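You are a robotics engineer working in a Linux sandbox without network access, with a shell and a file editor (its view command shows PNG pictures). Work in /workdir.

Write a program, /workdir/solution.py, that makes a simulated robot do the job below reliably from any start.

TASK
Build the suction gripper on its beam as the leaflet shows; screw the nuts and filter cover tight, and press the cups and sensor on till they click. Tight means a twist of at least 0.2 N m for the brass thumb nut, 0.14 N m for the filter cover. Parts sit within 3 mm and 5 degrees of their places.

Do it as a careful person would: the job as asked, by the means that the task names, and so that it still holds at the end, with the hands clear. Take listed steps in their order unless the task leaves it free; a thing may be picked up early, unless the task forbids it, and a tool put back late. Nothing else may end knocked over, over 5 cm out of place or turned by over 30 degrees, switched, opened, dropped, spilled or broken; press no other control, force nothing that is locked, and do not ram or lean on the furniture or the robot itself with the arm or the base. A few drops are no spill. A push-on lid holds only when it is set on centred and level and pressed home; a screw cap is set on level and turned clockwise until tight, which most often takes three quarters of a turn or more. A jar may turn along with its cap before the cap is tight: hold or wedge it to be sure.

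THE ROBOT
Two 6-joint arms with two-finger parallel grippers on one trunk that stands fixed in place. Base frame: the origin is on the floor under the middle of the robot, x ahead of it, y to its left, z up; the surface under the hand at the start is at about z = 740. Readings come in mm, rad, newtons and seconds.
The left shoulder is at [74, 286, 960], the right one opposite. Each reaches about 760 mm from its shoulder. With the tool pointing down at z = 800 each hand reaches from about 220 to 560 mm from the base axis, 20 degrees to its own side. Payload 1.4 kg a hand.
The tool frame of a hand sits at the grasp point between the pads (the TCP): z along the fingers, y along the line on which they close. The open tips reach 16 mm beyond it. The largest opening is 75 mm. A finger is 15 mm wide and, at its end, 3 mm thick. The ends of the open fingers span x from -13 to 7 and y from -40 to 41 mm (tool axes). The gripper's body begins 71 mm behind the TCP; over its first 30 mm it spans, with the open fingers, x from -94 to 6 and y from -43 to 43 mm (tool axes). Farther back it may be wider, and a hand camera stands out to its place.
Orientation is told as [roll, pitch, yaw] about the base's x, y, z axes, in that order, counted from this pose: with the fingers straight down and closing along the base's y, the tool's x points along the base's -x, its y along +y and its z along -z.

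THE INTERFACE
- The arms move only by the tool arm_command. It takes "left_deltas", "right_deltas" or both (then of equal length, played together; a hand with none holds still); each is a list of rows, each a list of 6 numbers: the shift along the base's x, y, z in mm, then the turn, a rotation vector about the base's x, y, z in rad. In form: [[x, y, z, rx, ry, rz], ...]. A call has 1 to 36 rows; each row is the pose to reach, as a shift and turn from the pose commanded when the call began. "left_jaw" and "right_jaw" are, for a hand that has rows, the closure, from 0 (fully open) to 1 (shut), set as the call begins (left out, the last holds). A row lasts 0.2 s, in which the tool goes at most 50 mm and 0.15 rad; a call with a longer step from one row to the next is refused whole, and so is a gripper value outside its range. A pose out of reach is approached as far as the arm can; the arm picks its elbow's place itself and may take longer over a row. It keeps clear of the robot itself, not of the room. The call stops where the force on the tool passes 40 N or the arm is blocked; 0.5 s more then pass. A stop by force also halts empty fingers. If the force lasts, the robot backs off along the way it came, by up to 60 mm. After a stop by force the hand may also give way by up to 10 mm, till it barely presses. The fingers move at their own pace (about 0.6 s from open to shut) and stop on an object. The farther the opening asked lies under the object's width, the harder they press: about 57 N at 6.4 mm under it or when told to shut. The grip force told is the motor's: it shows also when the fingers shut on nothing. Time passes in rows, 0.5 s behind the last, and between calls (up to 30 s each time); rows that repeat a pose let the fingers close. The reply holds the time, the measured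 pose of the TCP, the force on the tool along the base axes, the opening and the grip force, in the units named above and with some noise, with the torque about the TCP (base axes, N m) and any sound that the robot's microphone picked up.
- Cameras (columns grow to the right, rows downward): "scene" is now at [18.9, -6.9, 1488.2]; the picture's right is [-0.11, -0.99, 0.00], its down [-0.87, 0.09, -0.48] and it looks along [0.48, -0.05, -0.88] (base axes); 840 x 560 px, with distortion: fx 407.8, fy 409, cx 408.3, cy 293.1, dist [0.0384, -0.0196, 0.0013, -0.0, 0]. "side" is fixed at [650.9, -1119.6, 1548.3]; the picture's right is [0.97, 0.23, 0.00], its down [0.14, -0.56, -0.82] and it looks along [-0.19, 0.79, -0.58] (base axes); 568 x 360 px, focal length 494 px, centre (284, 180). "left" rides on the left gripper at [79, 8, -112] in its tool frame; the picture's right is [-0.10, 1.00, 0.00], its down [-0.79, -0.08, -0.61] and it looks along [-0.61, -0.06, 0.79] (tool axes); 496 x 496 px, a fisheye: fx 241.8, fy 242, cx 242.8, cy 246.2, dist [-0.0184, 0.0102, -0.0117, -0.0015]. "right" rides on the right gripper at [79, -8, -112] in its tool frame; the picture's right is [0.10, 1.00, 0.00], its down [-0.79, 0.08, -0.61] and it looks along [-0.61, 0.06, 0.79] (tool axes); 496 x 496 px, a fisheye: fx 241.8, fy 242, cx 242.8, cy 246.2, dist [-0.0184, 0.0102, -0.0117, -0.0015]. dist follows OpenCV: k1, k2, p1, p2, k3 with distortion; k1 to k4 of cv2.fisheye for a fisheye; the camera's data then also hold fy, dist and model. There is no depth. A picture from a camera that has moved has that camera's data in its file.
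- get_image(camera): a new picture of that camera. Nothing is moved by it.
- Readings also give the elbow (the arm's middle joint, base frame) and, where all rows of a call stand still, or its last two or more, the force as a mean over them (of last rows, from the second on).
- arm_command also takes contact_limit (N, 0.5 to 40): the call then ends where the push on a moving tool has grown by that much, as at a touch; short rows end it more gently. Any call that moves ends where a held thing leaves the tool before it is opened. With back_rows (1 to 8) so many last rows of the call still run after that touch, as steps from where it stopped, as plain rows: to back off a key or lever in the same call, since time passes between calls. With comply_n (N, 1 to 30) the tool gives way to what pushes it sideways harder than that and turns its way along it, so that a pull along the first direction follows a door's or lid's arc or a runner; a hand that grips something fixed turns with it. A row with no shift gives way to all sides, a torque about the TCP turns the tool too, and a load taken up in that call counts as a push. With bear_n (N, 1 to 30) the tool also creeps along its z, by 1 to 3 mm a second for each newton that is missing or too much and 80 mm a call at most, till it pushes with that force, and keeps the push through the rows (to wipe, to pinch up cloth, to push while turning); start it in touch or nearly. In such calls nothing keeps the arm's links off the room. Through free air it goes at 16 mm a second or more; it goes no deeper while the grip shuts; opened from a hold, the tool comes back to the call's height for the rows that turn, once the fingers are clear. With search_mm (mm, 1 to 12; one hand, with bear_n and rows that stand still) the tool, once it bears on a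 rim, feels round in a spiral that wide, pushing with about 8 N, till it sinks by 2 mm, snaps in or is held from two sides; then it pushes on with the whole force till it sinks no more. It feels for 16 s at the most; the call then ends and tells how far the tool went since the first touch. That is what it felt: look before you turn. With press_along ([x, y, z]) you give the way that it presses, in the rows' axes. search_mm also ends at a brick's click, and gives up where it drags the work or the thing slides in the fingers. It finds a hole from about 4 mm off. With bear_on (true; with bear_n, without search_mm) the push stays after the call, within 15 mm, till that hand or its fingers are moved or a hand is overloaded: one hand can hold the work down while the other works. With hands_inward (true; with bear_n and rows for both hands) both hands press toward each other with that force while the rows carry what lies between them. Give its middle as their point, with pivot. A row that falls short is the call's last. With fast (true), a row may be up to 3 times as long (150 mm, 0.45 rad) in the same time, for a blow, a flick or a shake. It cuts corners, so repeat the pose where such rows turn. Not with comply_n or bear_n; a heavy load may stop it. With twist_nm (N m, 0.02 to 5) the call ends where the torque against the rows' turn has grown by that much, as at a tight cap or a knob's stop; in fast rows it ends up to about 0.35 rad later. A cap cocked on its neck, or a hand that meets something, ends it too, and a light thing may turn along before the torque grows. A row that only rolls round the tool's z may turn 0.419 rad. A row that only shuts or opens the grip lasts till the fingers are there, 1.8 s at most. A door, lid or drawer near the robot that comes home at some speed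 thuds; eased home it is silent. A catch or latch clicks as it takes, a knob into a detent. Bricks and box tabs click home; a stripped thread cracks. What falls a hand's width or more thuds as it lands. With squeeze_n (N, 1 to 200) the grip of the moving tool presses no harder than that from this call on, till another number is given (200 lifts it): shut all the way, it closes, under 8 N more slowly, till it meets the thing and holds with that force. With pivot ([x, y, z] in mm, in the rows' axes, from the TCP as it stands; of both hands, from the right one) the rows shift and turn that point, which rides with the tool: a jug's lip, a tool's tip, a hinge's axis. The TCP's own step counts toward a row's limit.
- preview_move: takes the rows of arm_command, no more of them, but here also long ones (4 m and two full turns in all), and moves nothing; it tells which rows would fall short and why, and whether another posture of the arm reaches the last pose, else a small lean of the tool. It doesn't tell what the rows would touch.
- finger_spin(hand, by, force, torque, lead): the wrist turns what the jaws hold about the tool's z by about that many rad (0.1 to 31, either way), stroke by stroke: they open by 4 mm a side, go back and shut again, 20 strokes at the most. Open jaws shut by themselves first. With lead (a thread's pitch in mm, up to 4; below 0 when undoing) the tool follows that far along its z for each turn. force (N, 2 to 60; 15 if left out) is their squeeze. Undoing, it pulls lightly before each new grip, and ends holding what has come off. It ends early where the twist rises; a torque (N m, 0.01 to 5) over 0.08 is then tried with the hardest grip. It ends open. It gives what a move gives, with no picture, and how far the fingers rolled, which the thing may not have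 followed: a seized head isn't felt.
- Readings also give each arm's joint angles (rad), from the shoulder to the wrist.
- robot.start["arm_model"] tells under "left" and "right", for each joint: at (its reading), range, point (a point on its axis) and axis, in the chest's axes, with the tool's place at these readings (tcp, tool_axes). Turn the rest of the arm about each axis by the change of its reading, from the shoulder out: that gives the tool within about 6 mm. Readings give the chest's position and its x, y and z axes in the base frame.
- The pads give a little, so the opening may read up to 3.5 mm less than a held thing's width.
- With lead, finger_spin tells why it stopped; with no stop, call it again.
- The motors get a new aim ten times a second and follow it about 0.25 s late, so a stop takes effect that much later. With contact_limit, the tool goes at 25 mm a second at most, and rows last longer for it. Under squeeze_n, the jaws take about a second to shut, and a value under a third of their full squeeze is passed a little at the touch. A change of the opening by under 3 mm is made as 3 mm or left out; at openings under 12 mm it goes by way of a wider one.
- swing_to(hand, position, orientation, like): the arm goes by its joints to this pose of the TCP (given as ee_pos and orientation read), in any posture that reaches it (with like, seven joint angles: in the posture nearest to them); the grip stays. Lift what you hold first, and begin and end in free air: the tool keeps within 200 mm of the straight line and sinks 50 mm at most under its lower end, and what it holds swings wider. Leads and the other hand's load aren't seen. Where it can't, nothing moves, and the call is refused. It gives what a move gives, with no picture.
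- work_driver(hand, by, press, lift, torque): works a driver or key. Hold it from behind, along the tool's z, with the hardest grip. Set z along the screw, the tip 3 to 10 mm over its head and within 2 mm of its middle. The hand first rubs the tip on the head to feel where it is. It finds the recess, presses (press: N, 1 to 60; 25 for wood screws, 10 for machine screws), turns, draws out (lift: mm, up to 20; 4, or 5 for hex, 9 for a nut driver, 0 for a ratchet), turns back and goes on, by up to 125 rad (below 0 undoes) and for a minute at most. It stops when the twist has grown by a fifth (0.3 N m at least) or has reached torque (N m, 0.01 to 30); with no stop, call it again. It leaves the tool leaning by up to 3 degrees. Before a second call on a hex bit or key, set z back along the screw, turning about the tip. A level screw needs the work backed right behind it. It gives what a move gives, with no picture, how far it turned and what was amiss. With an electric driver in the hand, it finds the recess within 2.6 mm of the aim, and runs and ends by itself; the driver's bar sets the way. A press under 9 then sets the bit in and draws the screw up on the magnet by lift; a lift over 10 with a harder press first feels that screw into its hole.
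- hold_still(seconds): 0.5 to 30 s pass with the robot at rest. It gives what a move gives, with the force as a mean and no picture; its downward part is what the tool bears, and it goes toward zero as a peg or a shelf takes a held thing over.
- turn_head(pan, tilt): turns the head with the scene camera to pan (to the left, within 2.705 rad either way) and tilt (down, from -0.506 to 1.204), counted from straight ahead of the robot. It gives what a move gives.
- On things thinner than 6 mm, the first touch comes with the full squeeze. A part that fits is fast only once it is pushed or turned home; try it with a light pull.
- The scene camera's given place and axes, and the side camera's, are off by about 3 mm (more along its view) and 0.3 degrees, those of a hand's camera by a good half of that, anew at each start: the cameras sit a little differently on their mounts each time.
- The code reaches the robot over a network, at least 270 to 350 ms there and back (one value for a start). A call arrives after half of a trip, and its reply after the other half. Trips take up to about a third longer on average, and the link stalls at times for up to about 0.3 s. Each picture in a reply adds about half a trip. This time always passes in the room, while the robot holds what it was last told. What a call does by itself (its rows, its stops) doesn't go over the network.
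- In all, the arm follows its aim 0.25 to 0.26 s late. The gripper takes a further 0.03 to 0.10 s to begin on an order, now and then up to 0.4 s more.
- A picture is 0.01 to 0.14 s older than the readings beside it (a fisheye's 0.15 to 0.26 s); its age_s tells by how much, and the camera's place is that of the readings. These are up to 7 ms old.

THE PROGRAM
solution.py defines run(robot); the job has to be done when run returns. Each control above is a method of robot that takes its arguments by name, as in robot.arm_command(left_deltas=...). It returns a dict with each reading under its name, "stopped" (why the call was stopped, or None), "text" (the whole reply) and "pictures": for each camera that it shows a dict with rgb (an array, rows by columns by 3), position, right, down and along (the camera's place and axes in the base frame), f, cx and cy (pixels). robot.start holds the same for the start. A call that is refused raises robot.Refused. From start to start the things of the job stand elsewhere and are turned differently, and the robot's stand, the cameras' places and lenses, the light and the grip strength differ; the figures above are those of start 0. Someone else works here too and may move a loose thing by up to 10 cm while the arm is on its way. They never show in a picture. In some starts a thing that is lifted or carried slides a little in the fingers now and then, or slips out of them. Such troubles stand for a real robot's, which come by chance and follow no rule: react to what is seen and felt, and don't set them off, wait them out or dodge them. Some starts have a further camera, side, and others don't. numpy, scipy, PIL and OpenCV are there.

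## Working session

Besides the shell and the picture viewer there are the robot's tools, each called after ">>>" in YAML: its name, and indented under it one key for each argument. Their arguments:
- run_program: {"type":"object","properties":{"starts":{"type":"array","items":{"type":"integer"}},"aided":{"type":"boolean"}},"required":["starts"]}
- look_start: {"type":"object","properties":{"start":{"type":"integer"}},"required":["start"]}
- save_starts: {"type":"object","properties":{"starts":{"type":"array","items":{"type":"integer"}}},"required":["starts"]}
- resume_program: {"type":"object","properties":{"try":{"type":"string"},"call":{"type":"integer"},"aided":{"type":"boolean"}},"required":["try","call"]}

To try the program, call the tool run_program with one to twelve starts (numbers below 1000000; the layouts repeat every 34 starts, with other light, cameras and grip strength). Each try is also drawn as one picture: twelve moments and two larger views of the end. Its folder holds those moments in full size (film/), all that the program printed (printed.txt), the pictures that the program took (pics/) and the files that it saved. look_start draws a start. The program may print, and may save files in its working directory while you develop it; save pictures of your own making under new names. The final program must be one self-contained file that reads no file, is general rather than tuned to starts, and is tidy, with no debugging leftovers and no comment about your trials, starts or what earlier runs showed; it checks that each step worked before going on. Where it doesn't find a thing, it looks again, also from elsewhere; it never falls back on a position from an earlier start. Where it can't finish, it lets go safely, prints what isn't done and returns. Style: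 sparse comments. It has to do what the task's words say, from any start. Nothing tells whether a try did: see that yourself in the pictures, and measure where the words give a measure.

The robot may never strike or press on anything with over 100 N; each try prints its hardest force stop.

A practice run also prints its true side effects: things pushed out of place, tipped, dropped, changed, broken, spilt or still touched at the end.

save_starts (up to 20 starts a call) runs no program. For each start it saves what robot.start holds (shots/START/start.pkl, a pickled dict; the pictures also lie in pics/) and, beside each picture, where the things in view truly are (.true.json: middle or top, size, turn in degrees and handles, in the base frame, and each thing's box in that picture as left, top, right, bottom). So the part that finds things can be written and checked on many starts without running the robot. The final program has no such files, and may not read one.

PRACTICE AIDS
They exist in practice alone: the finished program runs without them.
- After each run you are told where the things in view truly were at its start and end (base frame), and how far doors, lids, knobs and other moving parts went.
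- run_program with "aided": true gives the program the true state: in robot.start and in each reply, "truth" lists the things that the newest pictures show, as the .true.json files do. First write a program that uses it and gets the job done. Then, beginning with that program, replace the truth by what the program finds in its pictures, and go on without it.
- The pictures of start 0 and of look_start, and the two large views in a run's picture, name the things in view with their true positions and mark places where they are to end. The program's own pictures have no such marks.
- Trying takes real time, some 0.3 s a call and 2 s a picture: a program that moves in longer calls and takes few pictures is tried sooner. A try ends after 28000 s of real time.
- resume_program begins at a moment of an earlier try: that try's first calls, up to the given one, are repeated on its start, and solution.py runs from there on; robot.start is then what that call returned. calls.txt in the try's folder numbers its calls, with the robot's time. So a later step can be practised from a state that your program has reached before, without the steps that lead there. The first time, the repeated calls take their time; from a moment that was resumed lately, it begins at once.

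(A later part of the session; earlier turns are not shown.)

View /workdir/tmp/a.png

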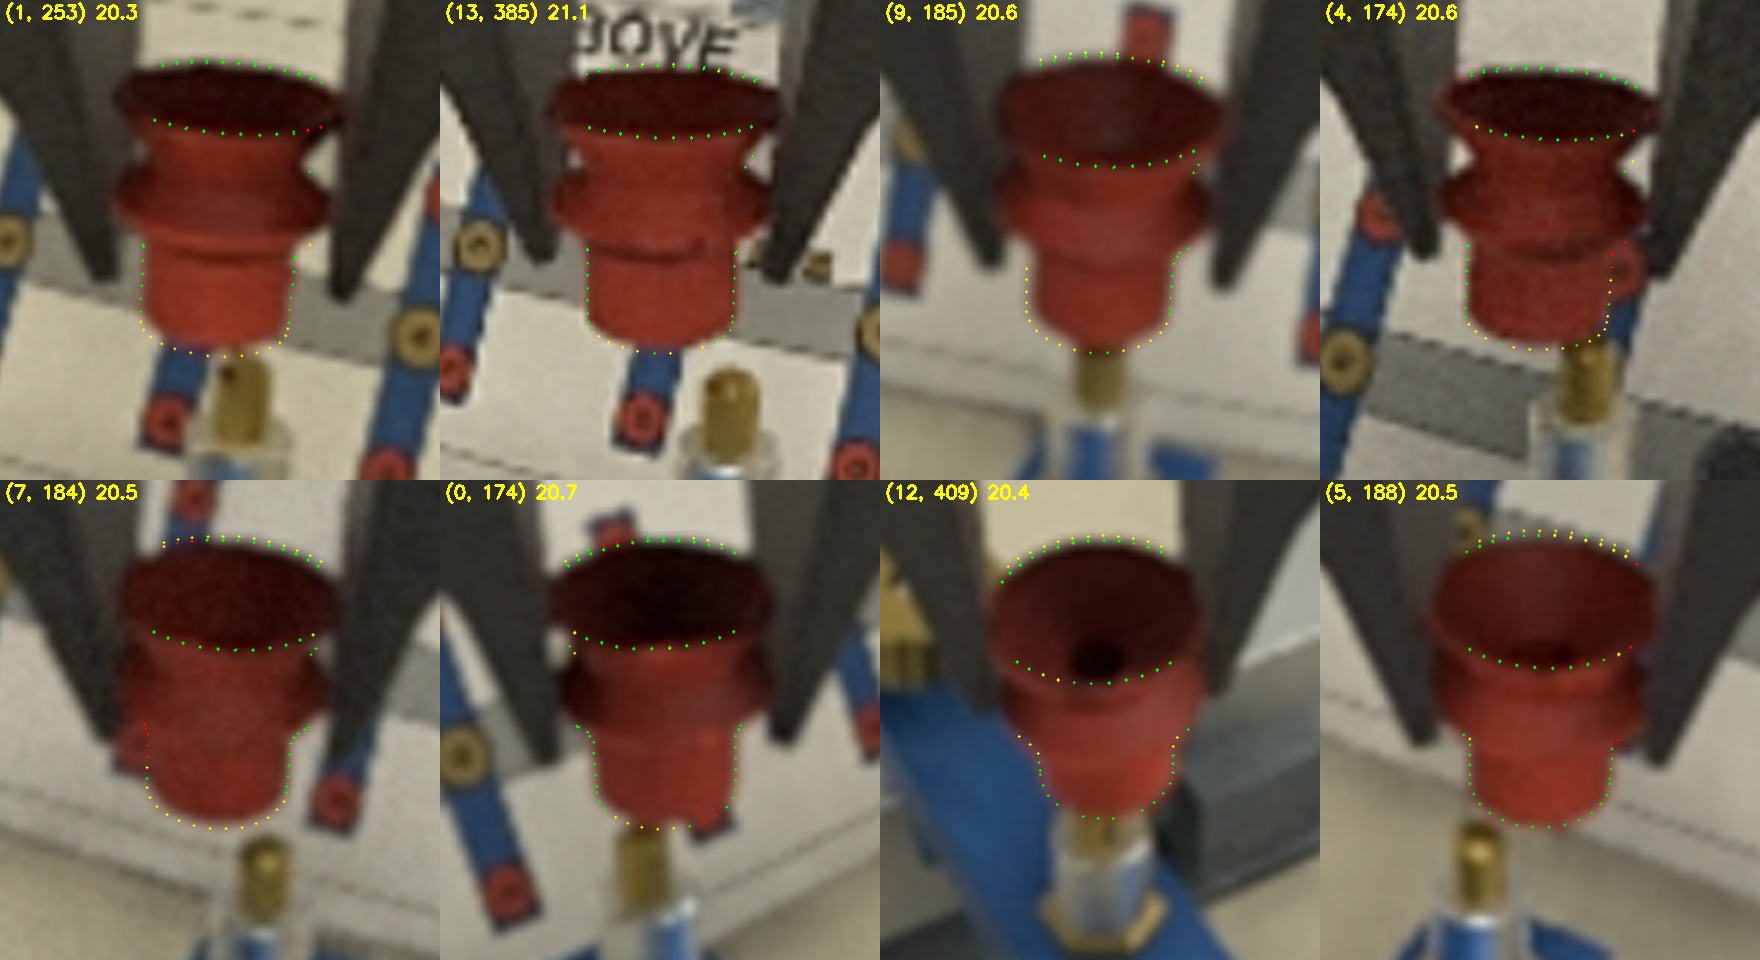

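```bash
cd /workdir; sed -n '/^def balanced/,/^class Fit/p' src/10_vision.py; sed -n '/def balance(self/,/def merits/p' src/10_vision.py; sed -n 1,9p src/10_vision.py
```

```text
def balanced(rgb):
    """The picture scaled so that the table top has its usual colour."""
    image = rgb.astype(np.float32)
    r, g, b = cv2.split(cv2.blur(image, (5, 5)))
    top = (r > 1.08 * b) & (r < 1.9 * b) & (g > 0.8 * r) & (g < 1.08 * r) & (g > 45)
    if top.sum() > 500:
        top &= g >= np.percentile(g[top], 40)
        image *= (np.array(COLOUR["table"]) / np.median(image[top], 0)).astype(np.float32)
    return image


def sample(image, uv):
    uv = uv.astype(np.float32)
    return cv2.remap(image, uv[..., 0], uv[..., 1], cv2.INTER_LINEAR, borderMode=cv2.BORDER_REPLICATE)


def subdued(c):
    return c - 0.55 * c.mean(-1, keepdims=True)


def gauge(a, b):
    """Colour weights under which the step from a to b reads 1; blind to shade beside a strong colour."""
    sat_a, sat_b = (np.ptp(c, axis=1) / c.max(1) for c in (a, b))
    pale, step = unit(np.where((sat_a > sat_b)[:, None], b, a)), b - a
    hue = step - pale * (step * pale).sum(1, keepdims=True)
    strong = (np.maximum(sat_a, sat_b) > 0.5) & (norm(hue, axis=1) > 8)
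    d = unit(np.where(strong[:, None], hue + 0.08 * step, subdued(subdued(step))))
    return d / np.maximum((d * step).sum(1, keepdims=True), 1)


def match(image, uv, normals, gauges, reach):
    """Offset of the likeliest edge along each normal, and its quality."""
    s = np.arange(-reach - 1, reach + 1.05, 0.5)
    line = uv[:, None] + s[None, :, None] * normals[:, None]
    along = (normals @ [[0, -1], [1, 0]])[:, None]
    v = np.einsum("nsc,nc->ns", sum(sample(image, line + k * along) for k in (-1, 0, 1)) / 3, gauges)
    s, slope = s[2:-2], 0.8 * (v[:, 4:] - v[:, :-4] + 2 * (v[:, 3:-1] - v[:, 1:-3]))
    quality = np.minimum(slope, 1.0) - 0.25 * np.clip(slope - 2, 0, 2)
    peak = np.zeros(slope.shape, bool)
    peak[:, 1:-1] = (slope[:, 1:-1] >= slope[:, :-2]) & (slope[:, 1:-1] > slope[:, 2:]) & (quality[:, 1:-1] > 0.15)
    merit = peak * np.sqrt(np.maximum(quality, 0)) * np.exp(-0.5 * (s / (0.7 * reach))**2)
    i, j = np.arange(len(uv)), np.clip(merit.argmax(1), 1, len(s) - 2)
    left, mid, right = slope[i, j - 1], slope[i, j], slope[i, j + 1]
    offset = s[j] + 0.5 * np.clip(0.5 * (left - right) / np.minimum(left - 2 * mid + right, -1e-6), -0.5, 0.5)
    return offset, np.where(merit[i, j] > 0, np.clip(quality[i, j] * 1.5, 0, 1), 0)


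class Fit:
    def balance(self, centre):
        """Scales the colours again, by the table top round a point."""
        P = centre + corners(range(-240, 91, 10), range(-420, 421, 10), [0])
        P = P[self.shows(P) & (norm(P - self.eye, axis=1) < 450)]
        if len(P) > 150:
            c = sample(cv2.blur(self.image, (3, 3)), self.project(P)[None])[0] + 1
            warmth = np.log(c[:, 0] / c[:, 2])
            keep = (warmth > 0.12) & (warmth < 0.7) & (c[:, 1] > 0.8 * c[:, 0]) & (c[:, 1] > 70)
            if keep.sum() > 80:
                c = c[keep]
                gain = np.array(COLOUR["table"]) / np.median(c / c[:, 1:2], 0) / np.percentile(c[:, 1], 70)
                self.image *= gain.astype(np.float32)

    def hide(self, corners, margin=2):
        """Leaves out what lies behind the convex hull of these points."""
        t = np.linspace(0, 1, 5)[:, None, None, None]
        uv = self.project((corners[:, None] * t + corners[None] * (1 - t)).reshape(-1, 3))
        hull = cv2.convexHull(np.round(np.clip(uv, -5000, 5000)).astype(np.int32))
        cv2.fillConvexPoly(self.free, hull, 0)
        cv2.polylines(self.free, [hull], True, 0, 2 * margin)

    def outline(self, bodies, others):
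        """Visible edge samples of the bodies: points, tangents, colour gauges and weights."""
        P, G = map(np.vstack, zip(*(body.edges(self.eye) for body in bodies)))
        seen = self.shows(P)
        P, G = P[seen], G[seen]
        P[:, 2] = np.maximum(P[:, 2], TABLE_SEEN)
        uv, far = self.project(P), norm(P - self.eye, axis=1)
        along = (self.project(P + 0.1 * G) - uv) * 10
        n, span = unit(along) @ [[0, 1], [-1, 0]], norm(along, axis=1)
        D = np.vstack([unit(P - self.eye)] + [self.rays(uv + k * n) for k in (-0.3, 0.3, -2.2, 2.2)])
        depth, colour, who = cast(bodies + others, self.eye, D)
        depth, colour, shiny = depth.reshape(5, -1), colour.reshape(5, -1, 3), who.reshape(5, -1) == -2
        g = gauge(colour[1], colour[2])
        clutter = np.maximum(abs(((colour[3] - colour[1]) * g).sum(1)), abs(((colour[4] - colour[2]) * g).sum(1)))
        ok = ((depth[0] > far - 0.3) & (norm(subdued(colour[2] - colour[1]), axis=1) > 14) & (clutter < 0.7)
              & ~shiny[1] & ~shiny[2] & (span * far / self.lens.f[0] > 0.25))
        return P[ok], G[ok], g[ok], np.minimum(span[ok] * 1.2, 1.0)

    def merits(self, outline, X, width):


# ---------------------------------------------------------------- solids

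COLOUR = dict(table=(180, 172, 140), alu=(160, 165, 170), jig=(75, 85, 92), steel=(150, 152, 152),
              black=(35, 35, 37), brass=(150, 120, 50), blue=(45, 90, 155), red=(160, 50, 42),
              yellow=(190, 155, 45), cover=(72, 76, 82), white=(185, 190, 186), plate=(135, 143, 148),
              lens=(70, 32, 28), bore=(85, 68, 25), paper=(200, 196, 178), mouth=(62, 18, 16))
```

```bash
cd /workdir; df -h . | tail -1; ls; ls runs | tail -20; wc -l src/*; du -sh runs
```

```text
/dev/vda        252G   14G   68G  17% /
build.py
dev
exp
pics
runs
shots
solution.py
src
start0
tmp
033_start16
033_start2
033_start4
033_start7
034_start0
034_start10
034_start7
034_start8
035_start0
035_start1
035_start10
035_start11
035_start12
035_start13
035_start2
035_start3
035_start4
035_start5
035_start7
035_start9
   185 src/00_geom.py
   406 src/10_vision.py
    96 src/20_models.py
   417 src/30_arm.py
   273 src/40_world.py
   342 src/50_plan.py
   668 src/60_job.py
  2387 total
8.5G	runs
```

```bash
cd /workdir; cat src/00_geom* src/10_vision*
```

```text
"""Assembles the suction gripper: cross arms, thumb nuts, cups, filter, cover and sensor.

Lengths are in mm, angles in rad, poses are 4x4 matrices in the base frame.
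"""
import os

os.environ.setdefault("OMP_NUM_THREADS", "1")
os.environ.setdefault("OPENBLAS_NUM_THREADS", "1")

import copy
import functools
import itertools
from collections import namedtuple

import cv2
import numpy as np
from scipy.ndimage import maximum_filter1d
from scipy.optimize import linear_sum_assignment
from scipy.spatial.transform import Rotation

TABLE, TABLE_SEEN = 740.0, 741.0    # where things rest, and where the surface is seen
UP = np.array([0.0, 0.0, 1.0])
norm = np.linalg.norm
rad = np.radians


class Trouble(Exception):
    """A step did not work and may be tried again."""


# ---------------------------------------------------------------- geometry

def unit(v):
    v = np.asarray(v, float)
    return v / (norm(v, axis=-1, keepdims=True) + 1e-12)


def wrap(angle, period=2 * np.pi):
    return (angle + period / 2) % period - period / 2


def rx(a):
    c, s = np.cos(a), np.sin(a)
    return np.array([[1, 0, 0], [0, c, -s], [0, s, c]])


def ry(a):
    c, s = np.cos(a), np.sin(a)
    return np.array([[c, 0, s], [0, 1, 0], [-s, 0, c]])


def rz(a):
    c, s = np.cos(a), np.sin(a)
    return np.array([[c, -s, 0], [s, c, 0], [0, 0, 1]])


def expm(w):
    return cv2.Rodrigues(np.asarray(w, float))[0]


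def logm(R):
    return Rotation.from_matrix(R).as_rotvec()


def pose(R=None, p=(0, 0, 0)):
    T = np.eye(4)
    T[:3, 3] = p
    if R is not None:
        T[:3, :3] = R
    return T


def inv(T):
    return pose(T[:3, :3].T, -T[:3, :3].T @ T[:3, 3])


def apply(T, X):
    return np.asarray(X, float) @ T[:3, :3].T + T[:3, 3]


def shifted(T, d):
    T = T.copy()
    T[..., :3, 3] += d
    return T


def raised(T, dz):
    return shifted(T, UP * dz)


def twist(x, centre):
    """Shift by x[:3] and turn by x[3:] about the centre."""
    R = expm(x[3:6])
    return pose(R, centre + x[:3] - R @ centre)


def turned(T, angle, centre):
    return twist(np.r_[0, 0, 0, 0, 0, angle], centre) @ T


def gap(A, B):
    """The shift and turn that take pose A to pose B."""
    return np.r_[B[:3, 3] - A[:3, 3], logm(B[:3, :3] @ A[:3, :3].T)]


def yaw_of(T):
    return np.arctan2(-T[0, 1], T[1, 1])


def tilt_of(T):
    return np.arccos(np.clip(T[2, 2], -1, 1))


# ---------------------------------------------------------------- kinematics

SIDE = {"left": -1.0, "right": 1.0}
DOWN = np.diag([-1.0, 1.0, -1.0])
UPPER, FORE, BEND = 264.0, np.hypot(245, 60), np.arctan2(60, 245)
WRIST = np.array([-44, 0, -166.3])  # tool axes
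Q_MIN = np.array([-2.583, -1.536, BEND + 0.06, -1.536, 0.035, -2.059])
Q_MAX = np.array([3.019, 2.059, 3.054, 1.536, 3.107, 2.059])


def shoulder(hand):
    return np.array([60, -300 * SIDE[hand], 960.0])


def bearing(v):
    return np.arctan2(v[1], v[0])


def tool_pose(p, heading, lean):
    """Fingers closing level, leaning forward from straight down toward the heading."""
    return pose(rz(heading) @ ry(-lean) @ DOWN, p)


def chain(hand, q):
    """Joint axes, a point on each, and the tool's pose."""
    s = SIDE[hand]
    R1 = rz(s * q[0])
    R2 = R1 @ ry(q[1])
    R3 = R2 @ ry(q[2] - np.pi / 2)
    R4 = R3 @ ry(q[3] - np.pi / 2)
    R5 = R4 @ rx(-s * (q[4] - np.pi / 2))
    R6 = R5 @ rz(-s * q[5])
    points = np.cumsum([shoulder(hand), 20 * R1[:, 0], UPPER * R2[:, 2], R3 @ [245, 0, 60], -74 * R4[:, 2], 0 * UP], 0)
    axes = np.array([s * UP, R1[:, 1], R1[:, 1], R1[:, 1], -s * R4[:, 0], -s * R5[:, 2]])
    return axes, points, pose(R6 @ DOWN, points[5] - R6 @ DOWN @ WRIST)


def forward(hand, q):
    return chain(hand, q)[2]


def inverse(hand, T):
    """Joint angles for tool poses; the elbow is straight where a pose is too far."""
    s, R = SIDE[hand], T[..., :3, :3] @ DOWN
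    x, y, z = np.moveaxis(T[..., :3, 3] + T[..., :3, :3] @ WRIST - shoulder(hand), -1, 0)
    swing = np.arctan2(y, x)
    cos, sin = np.cos(swing)[..., None], np.sin(swing)[..., None]
    ahead, aside = cos * R[..., 0, :] + sin * R[..., 1, :], cos * R[..., 1, :] - sin * R[..., 0, :]
    pitch = np.arctan2(ahead[..., 2], R[..., 2, 2])
    u, v = np.hypot(x, y) - 20 + 74 * np.sin(pitch), z + 74 * np.cos(pitch)
    d = np.hypot(u, v)
    q2 = np.arctan2(u, v) - np.arccos(np.clip((UPPER**2 + d * d - FORE**2) / (2 * UPPER * d), -1, 1))
    q3 = np.pi + BEND - np.arccos(np.clip((UPPER**2 + FORE**2 - d * d) / (2 * UPPER * FORE), -1, 1))
    q5 = np.pi / 2 + s * np.arcsin(np.clip(aside[..., 2], -1, 1))
    return np.stack([s * swing, q2, q3, pitch - q2 - q3 + np.pi, q5, -s * np.arctan2(aside[..., 0], aside[..., 1])], -1)


def jacobian(hand, q, point=None):
    axes, points, T = chain(hand, q)
    return np.vstack([np.cross(axes, (T[:3, 3] if point is None else point) - points).T, axes.T])


def gravity(hand, q):
    """Rough torque of the arm's weight on each joint, N m."""
    axes, p, T = chain(hand, q)
    links = [(1, 1.4, (p[1] + p[2]) / 2), (2, 1.0, (p[2] + p[3]) / 2), (3, 0.45, (p[3] + p[4]) / 2),
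             (5, 0.9, apply(T, [-35, 0, -100]))]
    torque = np.zeros(6)
    for last, mass, centre in links:
        lever = centre - p[:last + 1]
        torque[:last + 1] += 9.81e-3 * mass * (axes[:last + 1, 1] * lever[:, 0] - axes[:last + 1, 0] * lever[:, 1])
    return torque


# ---------------------------------------------------------------- solids

COLOUR = dict(table=(180, 172, 140), alu=(160, 165, 170), jig=(75, 85, 92), steel=(150, 152, 152),
              black=(35, 35, 37), brass=(150, 120, 50), blue=(45, 90, 155), red=(160, 50, 42),
              yellow=(190, 155, 45), cover=(72, 76, 82), white=(185, 190, 186), plate=(135, 143, 148),
              lens=(70, 32, 28), bore=(85, 68, 25), paper=(200, 196, 178), mouth=(62, 18, 16))


def corners(x, y, z):
    return np.array(list(itertools.product(x, y, z)), float)


class Box:
    def __init__(self, paint, x, y, z):
        self.paint = paint
        self.lo, self.hi = np.sort(np.array([x, y, z], float), 1).T
        self.centre = (self.lo + self.hi) / 2
        self.radius, self.hull = norm(self.hi - self.centre), corners(x, y, z)
        points, tangents = [], []
        for a in range(3):
            b, c = (a + 1) % 3, (a + 2) % 3
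            n = max(round((self.hi[a] - self.lo[a]) / 2.5), 1)
            for u, v in itertools.product((self.lo[b], self.hi[b]), (self.lo[c], self.hi[c])):
                X = np.zeros((n, 3))
                X[:, a], X[:, b], X[:, c] = self.lo[a] + (np.arange(n) + 0.5) / n * (self.hi[a] - self.lo[a]), u, v
                points.append(X)
                tangents.append(np.tile(np.eye(3)[a], (n, 1)))
        self.outline = np.vstack(points), np.vstack(tangents)

    def edges(self, eye):
        return self.outline

    def hit(self, eye, D):
        D = np.where(abs(D) < 1e-9, 1e-9, D)
        a, b = (self.lo - eye) / D, (self.hi - eye) / D
        near = np.minimum(a, b)
        t, face = near.max(1), near.argmax(1)
        ok = (t < np.maximum(a, b).min(1)) & (t > 0)
        return np.where(ok, t, np.inf), -np.sign(D) * (face[:, None] == np.arange(3))

    def distance(self, X):
        d = np.maximum(self.lo - X, X - self.hi)
        return norm(np.maximum(d, 0), axis=1) + np.minimum(d.max(1), 0)


class Cone:
    """A truncated cone or cylinder along z."""

    def __init__(self, paint, xy, z0, z1, r0, r1=None):
        self.paint = paint
        self.base, self.h = np.array([*xy, z0], float), z1 - z0
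        self.r0, self.r1 = r0, r0 if r1 is None else r1
        self.slope = (self.r1 - r0) / self.h
        self.centre = self.base + UP * self.h / 2
        self.radius = np.hypot(self.h / 2, max(r0, self.r1))
        a = np.linspace(0, 2 * np.pi, 16, endpoint=False)
        self.hull = np.vstack([np.c_[r * np.cos(a), r * np.sin(a), 0 * a + z] for z, r in ((0, r0), (self.h, self.r1))]) + self.base

    def edges(self, eye):
        points, tangents = [], []
        for z, r in ((0, self.r0), (self.h, self.r1)):
            a = np.linspace(0, 2 * np.pi, int(max(4 * r, 8)), endpoint=False)
            points.append(np.c_[r * np.cos(a), r * np.sin(a), 0 * a + z])
            tangents.append(np.c_[-np.sin(a), np.cos(a), 0 * a])
        o = eye - self.base
        spread = np.arccos(np.clip((self.r0 + self.slope * o[2]) / (np.hypot(o[0], o[1]) + 1e-9), -1, 1))
        n = int(max(self.h / 1.3, 1))
        z = (np.arange(n) + 0.5) * self.h / n
        r = self.r0 + self.slope * z
        for a in np.arctan2(o[1], o[0]) + np.array([-spread, spread]):
            points.append(np.c_[r * np.cos(a), r * np.sin(a), z])
            tangents.append(np.tile(unit([self.slope * np.cos(a), self.slope * np.sin(a), 1]), (n, 1)))
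        return np.vstack(points) + self.base, np.vstack(tangents)

    def hit(self, eye, D):
        o = eye - self.base
        r = self.r0 + self.slope * o[2]
        a = D[:, 0]**2 + D[:, 1]**2 - (self.slope * D[:, 2])**2
        a = np.where(abs(a) < 1e-9, 1e-9, a)
        b = D[:, 0] * o[0] + D[:, 1] * o[1] - r * self.slope * D[:, 2]
        disc = b * b - a * (o[0]**2 + o[1]**2 - r * r)
        t = (-b - np.sqrt(np.maximum(disc, 0))) / a
        P = o + t[:, None] * D
        t = np.where((disc > 0) & (t > 0) & (P[:, 2] >= 0) & (P[:, 2] <= self.h), t, np.inf)
        N = unit(np.c_[P[:, :2], -self.slope * np.hypot(P[:, 0], P[:, 1])])
        if not 0 <= o[2] <= self.h:
            z, r, sign = (self.h, self.r1, 1) if o[2] > self.h else (0, self.r0, -1)
            s = (z - o[2]) / np.where(abs(D[:, 2]) < 1e-9, 1e-9, D[:, 2])
            cap = (s > 0) & (np.hypot(o[0] + s * D[:, 0], o[1] + s * D[:, 1]) < r)
            t = np.where(cap, s, t)
            N[cap] = sign * UP
        return t, N

    def distance(self, X):
        X = X - self.base
        side = np.hypot(X[:, 0], X[:, 1]) - self.r0 - self.slope * np.clip(X[:, 2], 0, self.h)
        end = np.maximum(-X[:, 2], X[:, 2] - self.h)
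        return np.hypot(np.maximum(side, 0), np.maximum(end, 0)) + np.minimum(np.maximum(side, end), 0)


class Shape:
    def __init__(self, solids):
        self.solids, self.hull = solids, np.vstack([s.hull for s in solids])
        self.centre = (self.hull.min(0) + self.hull.max(0)) / 2
        self.radius = norm(self.hull - self.centre, axis=1).max() + 0.5

    def edges(self, eye):
        points, tangents = zip(*(s.edges(eye) for s in self.solids))
        return np.vstack(points), np.vstack(tangents)

    def distance(self, X):
        return np.min([s.distance(X) for s in self.solids], 0)


class Body:
    """A shape at a pose."""

    def __init__(self, shape, T):
        self.shape, self.T = shape, T

    @property
    def p(self):
        return self.T[:3, 3]

    @property
    def centre(self):
        return apply(self.T, self.shape.centre)

    def edges(self, eye):
        P, G = self.shape.edges(apply(inv(self.T), eye))
        return apply(self.T, P), G @ self.T[:3, :3].T

    def moved(self, D):
        return Body(self.shape, D @ self.T)


def rays_near(solid, eye, D):
    v = solid.centre - eye
    spare = v @ v - solid.radius**2
    return np.flatnonzero(D @ v > np.sqrt(spare) - 1e-6) if spare > 0 else np.arange(len(D))


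def cast(bodies, eye, D):
    """Depth and expected colour along rays, and the index of the body met (-1: table, -2: bare steel)."""
    depth = np.where(D[:, 2] < -1e-3, (TABLE_SEEN - eye[2]) / np.minimum(D[:, 2], -1e-3), 1e5)
    colour = np.tile(np.array(COLOUR["table"], float), (len(D), 1))
    who = np.full(len(D), -1)
    for i, body in enumerate(bodies):
        R = body.T[:3, :3]
        o, local = (eye - body.p) @ R, D @ R
        near = rays_near(body.shape, o, local)
        local = local[near]
        for solid in body.shape.solids if len(near) else ():
            k = rays_near(solid, o, local)
            if len(k):
                t, N = solid.hit(o, local[k])
                front = t < depth[near[k]]
                k = near[k[front]]
                depth[k], who[k] = t[front], -2 if solid.paint == "steel" else i
                shaded = solid.paint not in ("red", "mouth")    # the cups' folds make no steady edges
                colour[k] = np.outer(0.68 + 0.32 * shaded * (N[front] @ R[2]), COLOUR[solid.paint])
    return depth, colour, who


# ---------------------------------------------------------------- pictures

class Lens:
    def __init__(self, picture):
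        self.f = np.array([picture["f"], picture.get("fy", picture["f"])])
        self.c = np.array([picture["cx"], picture["cy"]])
        self.dist = np.r_[picture.get("dist", []), np.zeros(5)][:5]
        self.fisheye = picture.get("model") == "fisheye"
        self.size = np.array(picture["rgb"].shape[1::-1])

    def project(self, X):
        x, y, z, d = X[..., 0], X[..., 1], X[..., 2], self.dist
        if self.fisheye:
            r = np.hypot(x, y) + 1e-9
            t = np.minimum(np.arctan2(r, z), 1.3)
            t2 = t * t
            k = t * (1 + t2 * (d[0] + t2 * (d[1] + t2 * (d[2] + t2 * d[3])))) / r
            u, v = x * k, y * k
        else:
            u, v = x / np.maximum(z, 1e-3), y / np.maximum(z, 1e-3)
            r2 = np.minimum(u * u + v * v, 2.0)
            k = 1 + r2 * (d[0] + r2 * (d[1] + r2 * d[4]))
            u, v = (u * k + 2 * d[2] * u * v + d[3] * (r2 + 2 * u * u),
                    v * k + d[2] * (r2 + 2 * v * v) + 2 * d[3] * u * v)
        return np.stack([u, v], -1) * self.f + self.c

    def rays(self, uv):
        uv = np.asarray(uv, float)
        a = (uv - self.c) / self.f
        for _ in range(5):
            t = norm(a, axis=-1, keepdims=True) + 1e-9
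            D = np.concatenate([a * np.sin(t) / t, np.cos(t)] if self.fisheye else [a, 0 * t + 1], -1)
            a = a + (uv - self.project(D)) / self.f
        return unit(D)

    def across(self, M, points, tangents):
        """Image points of edge samples under the pose M, and their image normals."""
        uv = self.project(apply(M, points))
        return uv, unit(self.project(apply(M, points + 0.1 * tangents)) - uv) @ [[0, 1], [-1, 0]]


def balanced(rgb):
    """The picture scaled so that the table top has its usual colour."""
    image = rgb.astype(np.float32)
    r, g, b = cv2.split(cv2.blur(image, (5, 5)))
    top = (r > 1.08 * b) & (r < 1.9 * b) & (g > 0.8 * r) & (g < 1.08 * r) & (g > 45)
    if top.sum() > 500:
        top &= g >= np.percentile(g[top], 40)
        image *= (np.array(COLOUR["table"]) / np.median(image[top], 0)).astype(np.float32)
    return image


def sample(image, uv):
    uv = uv.astype(np.float32)
    return cv2.remap(image, uv[..., 0], uv[..., 1], cv2.INTER_LINEAR, borderMode=cv2.BORDER_REPLICATE)


def subdued(c):
    return c - 0.55 * c.mean(-1, keepdims=True)


def gauge(a, b):
    """Colour weights under which the step from a to b reads 1; blind to shade beside a strong colour."""
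    sat_a, sat_b = (np.ptp(c, axis=1) / c.max(1) for c in (a, b))
    pale, step = unit(np.where((sat_a > sat_b)[:, None], b, a)), b - a
    hue = step - pale * (step * pale).sum(1, keepdims=True)
    strong = (np.maximum(sat_a, sat_b) > 0.5) & (norm(hue, axis=1) > 8)
    d = unit(np.where(strong[:, None], hue + 0.08 * step, subdued(subdued(step))))
    return d / np.maximum((d * step).sum(1, keepdims=True), 1)


def match(image, uv, normals, gauges, reach):
    """Offset of the likeliest edge along each normal, and its quality."""
    s = np.arange(-reach - 1, reach + 1.05, 0.5)
    line = uv[:, None] + s[None, :, None] * normals[:, None]
    along = (normals @ [[0, -1], [1, 0]])[:, None]
    v = np.einsum("nsc,nc->ns", sum(sample(image, line + k * along) for k in (-1, 0, 1)) / 3, gauges)
    s, slope = s[2:-2], 0.8 * (v[:, 4:] - v[:, :-4] + 2 * (v[:, 3:-1] - v[:, 1:-3]))
    quality = np.minimum(slope, 1.0) - 0.25 * np.clip(slope - 2, 0, 2)
    peak = np.zeros(slope.shape, bool)
    peak[:, 1:-1] = (slope[:, 1:-1] >= slope[:, :-2]) & (slope[:, 1:-1] > slope[:, 2:]) & (quality[:, 1:-1] > 0.15)
    merit = peak * np.sqrt(np.maximum(quality, 0)) * np.exp(-0.5 * (s / (0.7 * reach))**2)
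    i, j = np.arange(len(uv)), np.clip(merit.argmax(1), 1, len(s) - 2)
    left, mid, right = slope[i, j - 1], slope[i, j], slope[i, j + 1]
    offset = s[j] + 0.5 * np.clip(0.5 * (left - right) / np.minimum(left - 2 * mid + right, -1e-6), -0.5, 0.5)
    return offset, np.where(merit[i, j] > 0, np.clip(quality[i, j] * 1.5, 0, 1), 0)


class Fit:
    """Result of an edge fit: the twist x about a centre, as a pose D, and the picture's information on it."""

    def __init__(self, x, centre, info=None, score=0.0, count=0.0):
        self.x, self.D, self.score, self.count = x, twist(x, centre), score, count
        self.info = np.zeros((6, 6)) if info is None else info


class View:
    def __init__(self, picture, camera=None):
        self.lens, self.image = Lens(picture), balanced(picture["rgb"])
        U, _, V = np.linalg.svd(np.c_[picture["right"], picture["down"], picture["along"]])
        self.told = pose(U @ V, picture["position"])
        self.C = self.told if camera is None else camera
        free = np.zeros(self.image.shape[:2], np.uint8)
        free[4:-4, 4:-4] = 1
        if self.lens.fisheye:
            free &= cv2.circle(0 * free, tuple(int(n) for n in self.lens.size // 2), int(self.lens.size[0] / 2), 1, -1)
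        self.free = free

    @property
    def eye(self):
        return self.C[:3, 3]

    def displaced(self, D):
        """The view as it would be if the whole room were moved by D."""
        view = copy.copy(self)
        view.C = inv(D) @ self.C
        return view

    def project(self, X):
        return self.lens.project(apply(inv(self.C), X))

    def rays(self, uv):
        return self.lens.rays(uv) @ self.C[:3, :3].T

    def on_level(self, uv, z):
        D = self.rays(uv)
        return self.eye + D * (z - self.eye[2]) / np.minimum(D[..., 2:], -1e-3)

    def shows(self, X):
        ij = np.clip(np.round(self.project(X)).astype(int), 0, self.lens.size - 1)
        return (self.free[ij[..., 1], ij[..., 0]] > 0) & ((X - self.eye) @ self.C[:3, 2] > 0)

    def balance(self, centre):
        """Scales the colours again, by the table top round a point."""
        P = centre + corners(range(-240, 91, 10), range(-420, 421, 10), [0])
        P = P[self.shows(P) & (norm(P - self.eye, axis=1) < 450)]
        if len(P) > 150:
            c = sample(cv2.blur(self.image, (3, 3)), self.project(P)[None])[0] + 1
            warmth = np.log(c[:, 0] / c[:, 2])
            keep = (warmth > 0.12) & (warmth < 0.7) & (c[:, 1] > 0.8 * c[:, 0]) & (c[:, 1] > 70)
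            if keep.sum() > 80:
                c = c[keep]
                gain = np.array(COLOUR["table"]) / np.median(c / c[:, 1:2], 0) / np.percentile(c[:, 1], 70)
                self.image *= gain.astype(np.float32)

    def hide(self, corners, margin=2):
        """Leaves out what lies behind the convex hull of these points."""
        t = np.linspace(0, 1, 5)[:, None, None, None]
        uv = self.project((corners[:, None] * t + corners[None] * (1 - t)).reshape(-1, 3))
        hull = cv2.convexHull(np.round(np.clip(uv, -5000, 5000)).astype(np.int32))
        cv2.fillConvexPoly(self.free, hull, 0)
        cv2.polylines(self.free, [hull], True, 0, 2 * margin)

    def outline(self, bodies, others):
        """Visible edge samples of the bodies: points, tangents, colour gauges and weights."""
        P, G = map(np.vstack, zip(*(body.edges(self.eye) for body in bodies)))
        seen = self.shows(P)
        P, G = P[seen], G[seen]
        P[:, 2] = np.maximum(P[:, 2], TABLE_SEEN)
        uv, far = self.project(P), norm(P - self.eye, axis=1)
        along = (self.project(P + 0.1 * G) - uv) * 10
        n, span = unit(along) @ [[0, 1], [-1, 0]], norm(along, axis=1)
        D = np.vstack([unit(P - self.eye)] + [self.rays(uv + k * n) for k in (-0.3, 0.3, -2.2, 2.2)])
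        depth, colour, who = cast(bodies + others, self.eye, D)
        depth, colour, shiny = depth.reshape(5, -1), colour.reshape(5, -1, 3), who.reshape(5, -1) == -2
        g = gauge(colour[1], colour[2])
        clutter = np.maximum(abs(((colour[3] - colour[1]) * g).sum(1)), abs(((colour[4] - colour[2]) * g).sum(1)))
        ok = ((depth[0] > far - 0.3) & (norm(subdued(colour[2] - colour[1]), axis=1) > 14) & (clutter < 0.7)
              & ~shiny[1] & ~shiny[2] & (span * far / self.lens.f[0] > 0.25))
        return P[ok], G[ok], g[ok], np.minimum(span[ok] * 1.2, 1.0)

    def merits(self, outline, X, width):
        """How well the picture's edges suit an outline with its points at each of the places X."""
        P, G, gauges, weight = outline
        uv, n = self.project(X), width * self.lens.across(inv(self.C), P, G)[1]
        step = ((sample(self.image, uv + n) - sample(self.image, uv - n)) * gauges).sum(2)
        return (np.clip(step, -0.2, 0.7) * self.shows(X)) @ weight

    def slide(self, bodies, others, reach):
        """The shift along the first body's y, and toward the eye, that suits the cross edges best."""
        outline, way = self.outline(bodies, others), bodies[0].T[:3, 1]
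        outline = [a[abs(outline[1] @ way) < 0.9] for a in outline]
        nearer = unit(np.cross(way, np.cross(self.eye - bodies[0].centre, way)))
        shifts = corners(range(-reach, reach + 1), range(-12, 13, 3), [0])[:, :2] @ [way, nearer]
        return shifts[self.merits(outline, outline[0] + shifts[:, None], 1.3).argmax()] if outline[3].sum() > 12 else 0 * way

    def scatter(self, bodies, others, spread, centre, count):
        """The most promising of many twists drawn from the spread."""
        outline, random = self.outline(bodies, others), np.random.default_rng(0)
        keep = random.random(len(outline[3])) < outline[3] * 130 / max(outline[3].sum(), 1)
        if keep.sum() < 20:
            return []
        outline, x = [a[keep] for a in outline], random.multivariate_normal(np.zeros(6), spread, 2500)
        X = (outline[0] - centre) @ Rotation.from_rotvec(-x[:, 3:]).as_matrix() + (centre + x[:, :3])[:, None]
        return x[np.argsort(-self.merits(outline, X.astype(np.float32), 1.7))[:count]]

    def fit(self, bodies, others, spread, reaches=(4, 3, 2, 2), centre=None, start=None, room=False):
        """Moves the bodies, or the room with them, till their edges lie on the picture's; spread is the prior on that twist."""
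        centre = bodies[0].p if centre is None else centre
        spread = np.asarray(spread, float)
        prior = np.diag(spread**-2.0) if spread.ndim == 1 else np.linalg.inv(spread)
        x = np.zeros(6) if start is None else np.array(start, float)
        W, drawn = inv(self.C), None
        for reach in reaches:
            D = twist(x, centre)
            if drawn is None or abs(self.lens.project(apply(W @ D, P)) - drawn).max() > 2.5:
                view, now = (self.displaced(D), bodies) if room else (self, [b.moved(D) for b in bodies])
                P, G, gauges, weight = view.outline(now, others)
                if len(P) < 8:
                    return Fit(x, centre)
                drawn, slop = view.project(P), np.hypot(1, 0.45 * self.lens.f[0] / norm(P - view.eye, axis=1))
                if not room:
                    P, G = apply(inv(D), P), G @ D[:3, :3]
            uv, n = self.lens.across(W @ D, P, G)
            offset, quality = match(self.image, uv, n, gauges, reach)
            steps = np.diag([1e-2] * 3 + [1e-4] * 3)
            J = np.stack([((self.lens.project(apply(W @ twist(x + e, centre), P)) - uv) * n).sum(1) / e.sum()
                          for e in steps], 1)
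            scale, dx = np.maximum(0.3 * reach, 0.55 * slop), np.zeros(6)
            for _ in range(4):
                w = quality * weight / (1 + ((offset - J @ dx) / scale)**2)**2 / (1.6 * np.maximum(1, scale))**2
                info = (J.T * w) @ J
                dx = np.linalg.solve(info + prior, (J.T * w) @ offset - prior @ x)
            x = x + dx
        agree = quality * np.exp(-0.5 * ((offset - J @ dx) / (0.64 * slop))**2)
        return Fit(x, centre, info, float(weight @ agree / weight.sum()), float(weight.sum()))


def locate(views, body, others, spread, reaches):
    """Fits a body in one view after another. Returns the mean score."""
    doubt, noise = np.diag(np.square(spread)), np.diag(np.minimum(spread, [1.5, 1.5, 1.0, 0.015, 0.015, 0.015])**2)
    scores = []
    for view in views:
        S = doubt + noise
        fit = view.fit([body], others, S, reaches, body.centre)
        W = np.linalg.inv(S)
        body.T = twist(doubt @ W @ fit.x, body.centre) @ body.T
        doubt = doubt - doubt @ (W - W @ np.linalg.solve(fit.info + W, W)) @ doubt
        scores.append((fit.score * fit.count, fit.count))
    return sum(s for s, _ in scores) / (sum(n for _, n in scores) + 5)
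```

```bash
cd /workdir; cat src/20_models*
```

```text
# ---------------------------------------------------------------- the things

BEAM_TOP = 44.0
STUDS = (-138.7, -46.2, 46.2, 138.7)
STUD_TOP = 68.5
FILTER_Y, FILTER_SEAT, FILTER_PIN, COVER_SEAT = -198.2, 54.8, 69.2, 48.5
SENSOR_Y, SENSOR_PIN = 198.0, 53.5
BAR_FOOT, BAR_TOP = 9.4, 21.4
NIPPLE_Y, NIPPLE_FOOT, NIPPLE_TOP = 56.15, 38.5, 46.7
PLATE_TOP, LEAFLET_SLOPE = 8.0, rad(60)


def lathe(paint, profile, xy=(0, 0)):
    return [Cone(paint, xy, z0, z1, r0, r1) for (z0, r0), (z1, r1) in zip(profile, profile[1:]) if z1 > z0]


def spot(paint, z, r, xy=(0, 0)):
    return Cone(paint, xy, z - 0.05, z + 0.05, r)


def beam_shape():
    solids = [Box("alu", (-15, 15), (-220, 220), (14.4, BEAM_TOP)), Box("jig", (-26, 26), (-236.2, 236.2), (0, 5.5))]
    for s in (-1, 1):
        solids.append(Box("jig", (-19.9, 19.9), (s * 220.5, s * 232.2), (5.5, 24)))
        solids += [Box("jig", (u * 15.5, u * 25.1), (s * 80.2, s * 104.5), (5.5, 28)) for u in (-1, 1)]
        solids.append(Cone("steel", (0, SENSOR_Y + 10 * s), BEAM_TOP, SENSOR_PIN, 2.5))
    solids += [Cone("steel", (0, y), BEAM_TOP, STUD_TOP, 3) for y in STUDS] + [Box("steel", (15, 28), (-16, 16), (23, 35))]
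    solids += lathe("black", [(BEAM_TOP, 14.3), (COVER_SEAT, 14.3), (COVER_SEAT, 11.1), (FILTER_SEAT, 11.1)], (0, FILTER_Y))
    return Shape(solids + [Cone("brass", (0, FILTER_Y), FILTER_SEAT, FILTER_PIN, 3.25)])


def cross_arm_shape():
    solids = [Box("blue", (-10.9, 10.9), (-69.7, 69.7), (10.3, 21.7)), spot("black", 21.7, 3.1)]
    for s in (-1, 1):
        xy = (0, s * NIPPLE_Y)
        solids += [Box("blue", (-10.8, 10.8), (s * 15.7, s * 20.6), (0, 10.3)), Cone("steel", xy, 21.7, 24.8, 6.9),
                   Cone("steel", xy, 24.8, NIPPLE_FOOT, 5.3), Cone("brass", xy, NIPPLE_FOOT, NIPPLE_TOP, 2.85)]
    return Shape(solids)


def plate_shape(width, length, xs, ys):
    slab = Box("plate", (-width / 2, width / 2), (-length / 2, length / 2), (0, PLATE_TOP))
    return Shape([slab] + [Cone("steel", xy, PLATE_TOP, 17, 2.2) for xy in itertools.product(xs, ys)])


BEAM = beam_shape()
PIN = Shape(lathe("brass", [(0, 2.85), (6.6, 2.85), (8.2, 1.3)]))
PLATES = [plate_shape(86, 180, (-23, 23), (-69, -23, 23, 69)), plate_shape(95, 95, (-28, 28), (-28, 28)),
          plate_shape(56, 110, [0], (-31, 31))]
LEAFLET = Shape([Box("paper", (0, 300), (-211, 211), (-2, 0))])
SHAPES = {
    "cross arm": cross_arm_shape(),
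    "nut": Shape(lathe("brass", [(0, 6.5), (5.8, 6.5), (5.8, 12.6), (13.9, 12.6)]) + [spot("black", 13.9, 3.1)]),
    "cup": Shape(lathe("red", [(0, 7.2), (8.2, 7.2), (12.65, 10.8), (16.4, 7.45), (23, 11.4)]) + [spot("mouth", 23, 10.6)]),
    "filter": Shape(lathe("white", [(0, 8.0), (22, 8.0)]) + [spot("jig", z, 4.4) for z in (0, 22)]),
    "cover": Shape(lathe("cover", [(0, 15.75), (12.75, 15.75), (12.75, 14.8), (33.4, 14.8), (35.45, 12.85)])),
    "sensor": Shape([Box("yellow", (-9, 9), (-16.9, 16.9), (0, 29.8))]
                    + [spot("lens", 30.0, 4.6, (0, y)) for y in (-7.3, 7.3)]
                    + [spot("bore", 0.0, 2.6, (0, y)) for y in (-10, 10)]),
}
NEEDED = {"cross arm": 4, "nut": 4, "cup": 8, "filter": 1, "cover": 1, "sensor": 1}
ROUND = ("nut", "cup", "filter", "cover")


class Part(Body):
    def __init__(self, kind, T):
        super().__init__(SHAPES[kind], T)
        self.kind, self.doubt = kind, 1.2

    @property
    def upright(self):
        return tilt_of(self.T) < 0.2


class Seat(Part):
    """The place of a part on the beam or on a cross arm; once filled, that part."""

    def __init__(self, kind, parent, p, R=None):
        self.parent, self.local = parent, pose(R, p)
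        self.filled = self.fast = False
        super().__init__(kind, self.home)

    @property
    def home(self):
        return self.parent.T @ self.local


def seats_on(beam):
    foot = BEAM_TOP - BAR_FOOT
    bars = [Seat("cross arm", beam, (0, y, foot), rz(np.pi / 2)) for y in STUDS]
    return (bars + [Seat("nut", beam, (0, y, foot + BAR_TOP)) for y in STUDS]
            + [Seat("cup", bar, (0, y, NIPPLE_FOOT)) for y in (-NIPPLE_Y, NIPPLE_Y) for bar in bars]
            + [Seat("filter", beam, (0, FILTER_Y, FILTER_SEAT)), Seat("cover", beam, (0, FILTER_Y, COVER_SEAT)),
               Seat("sensor", beam, (0, SENSOR_Y, BEAM_TOP))])
```

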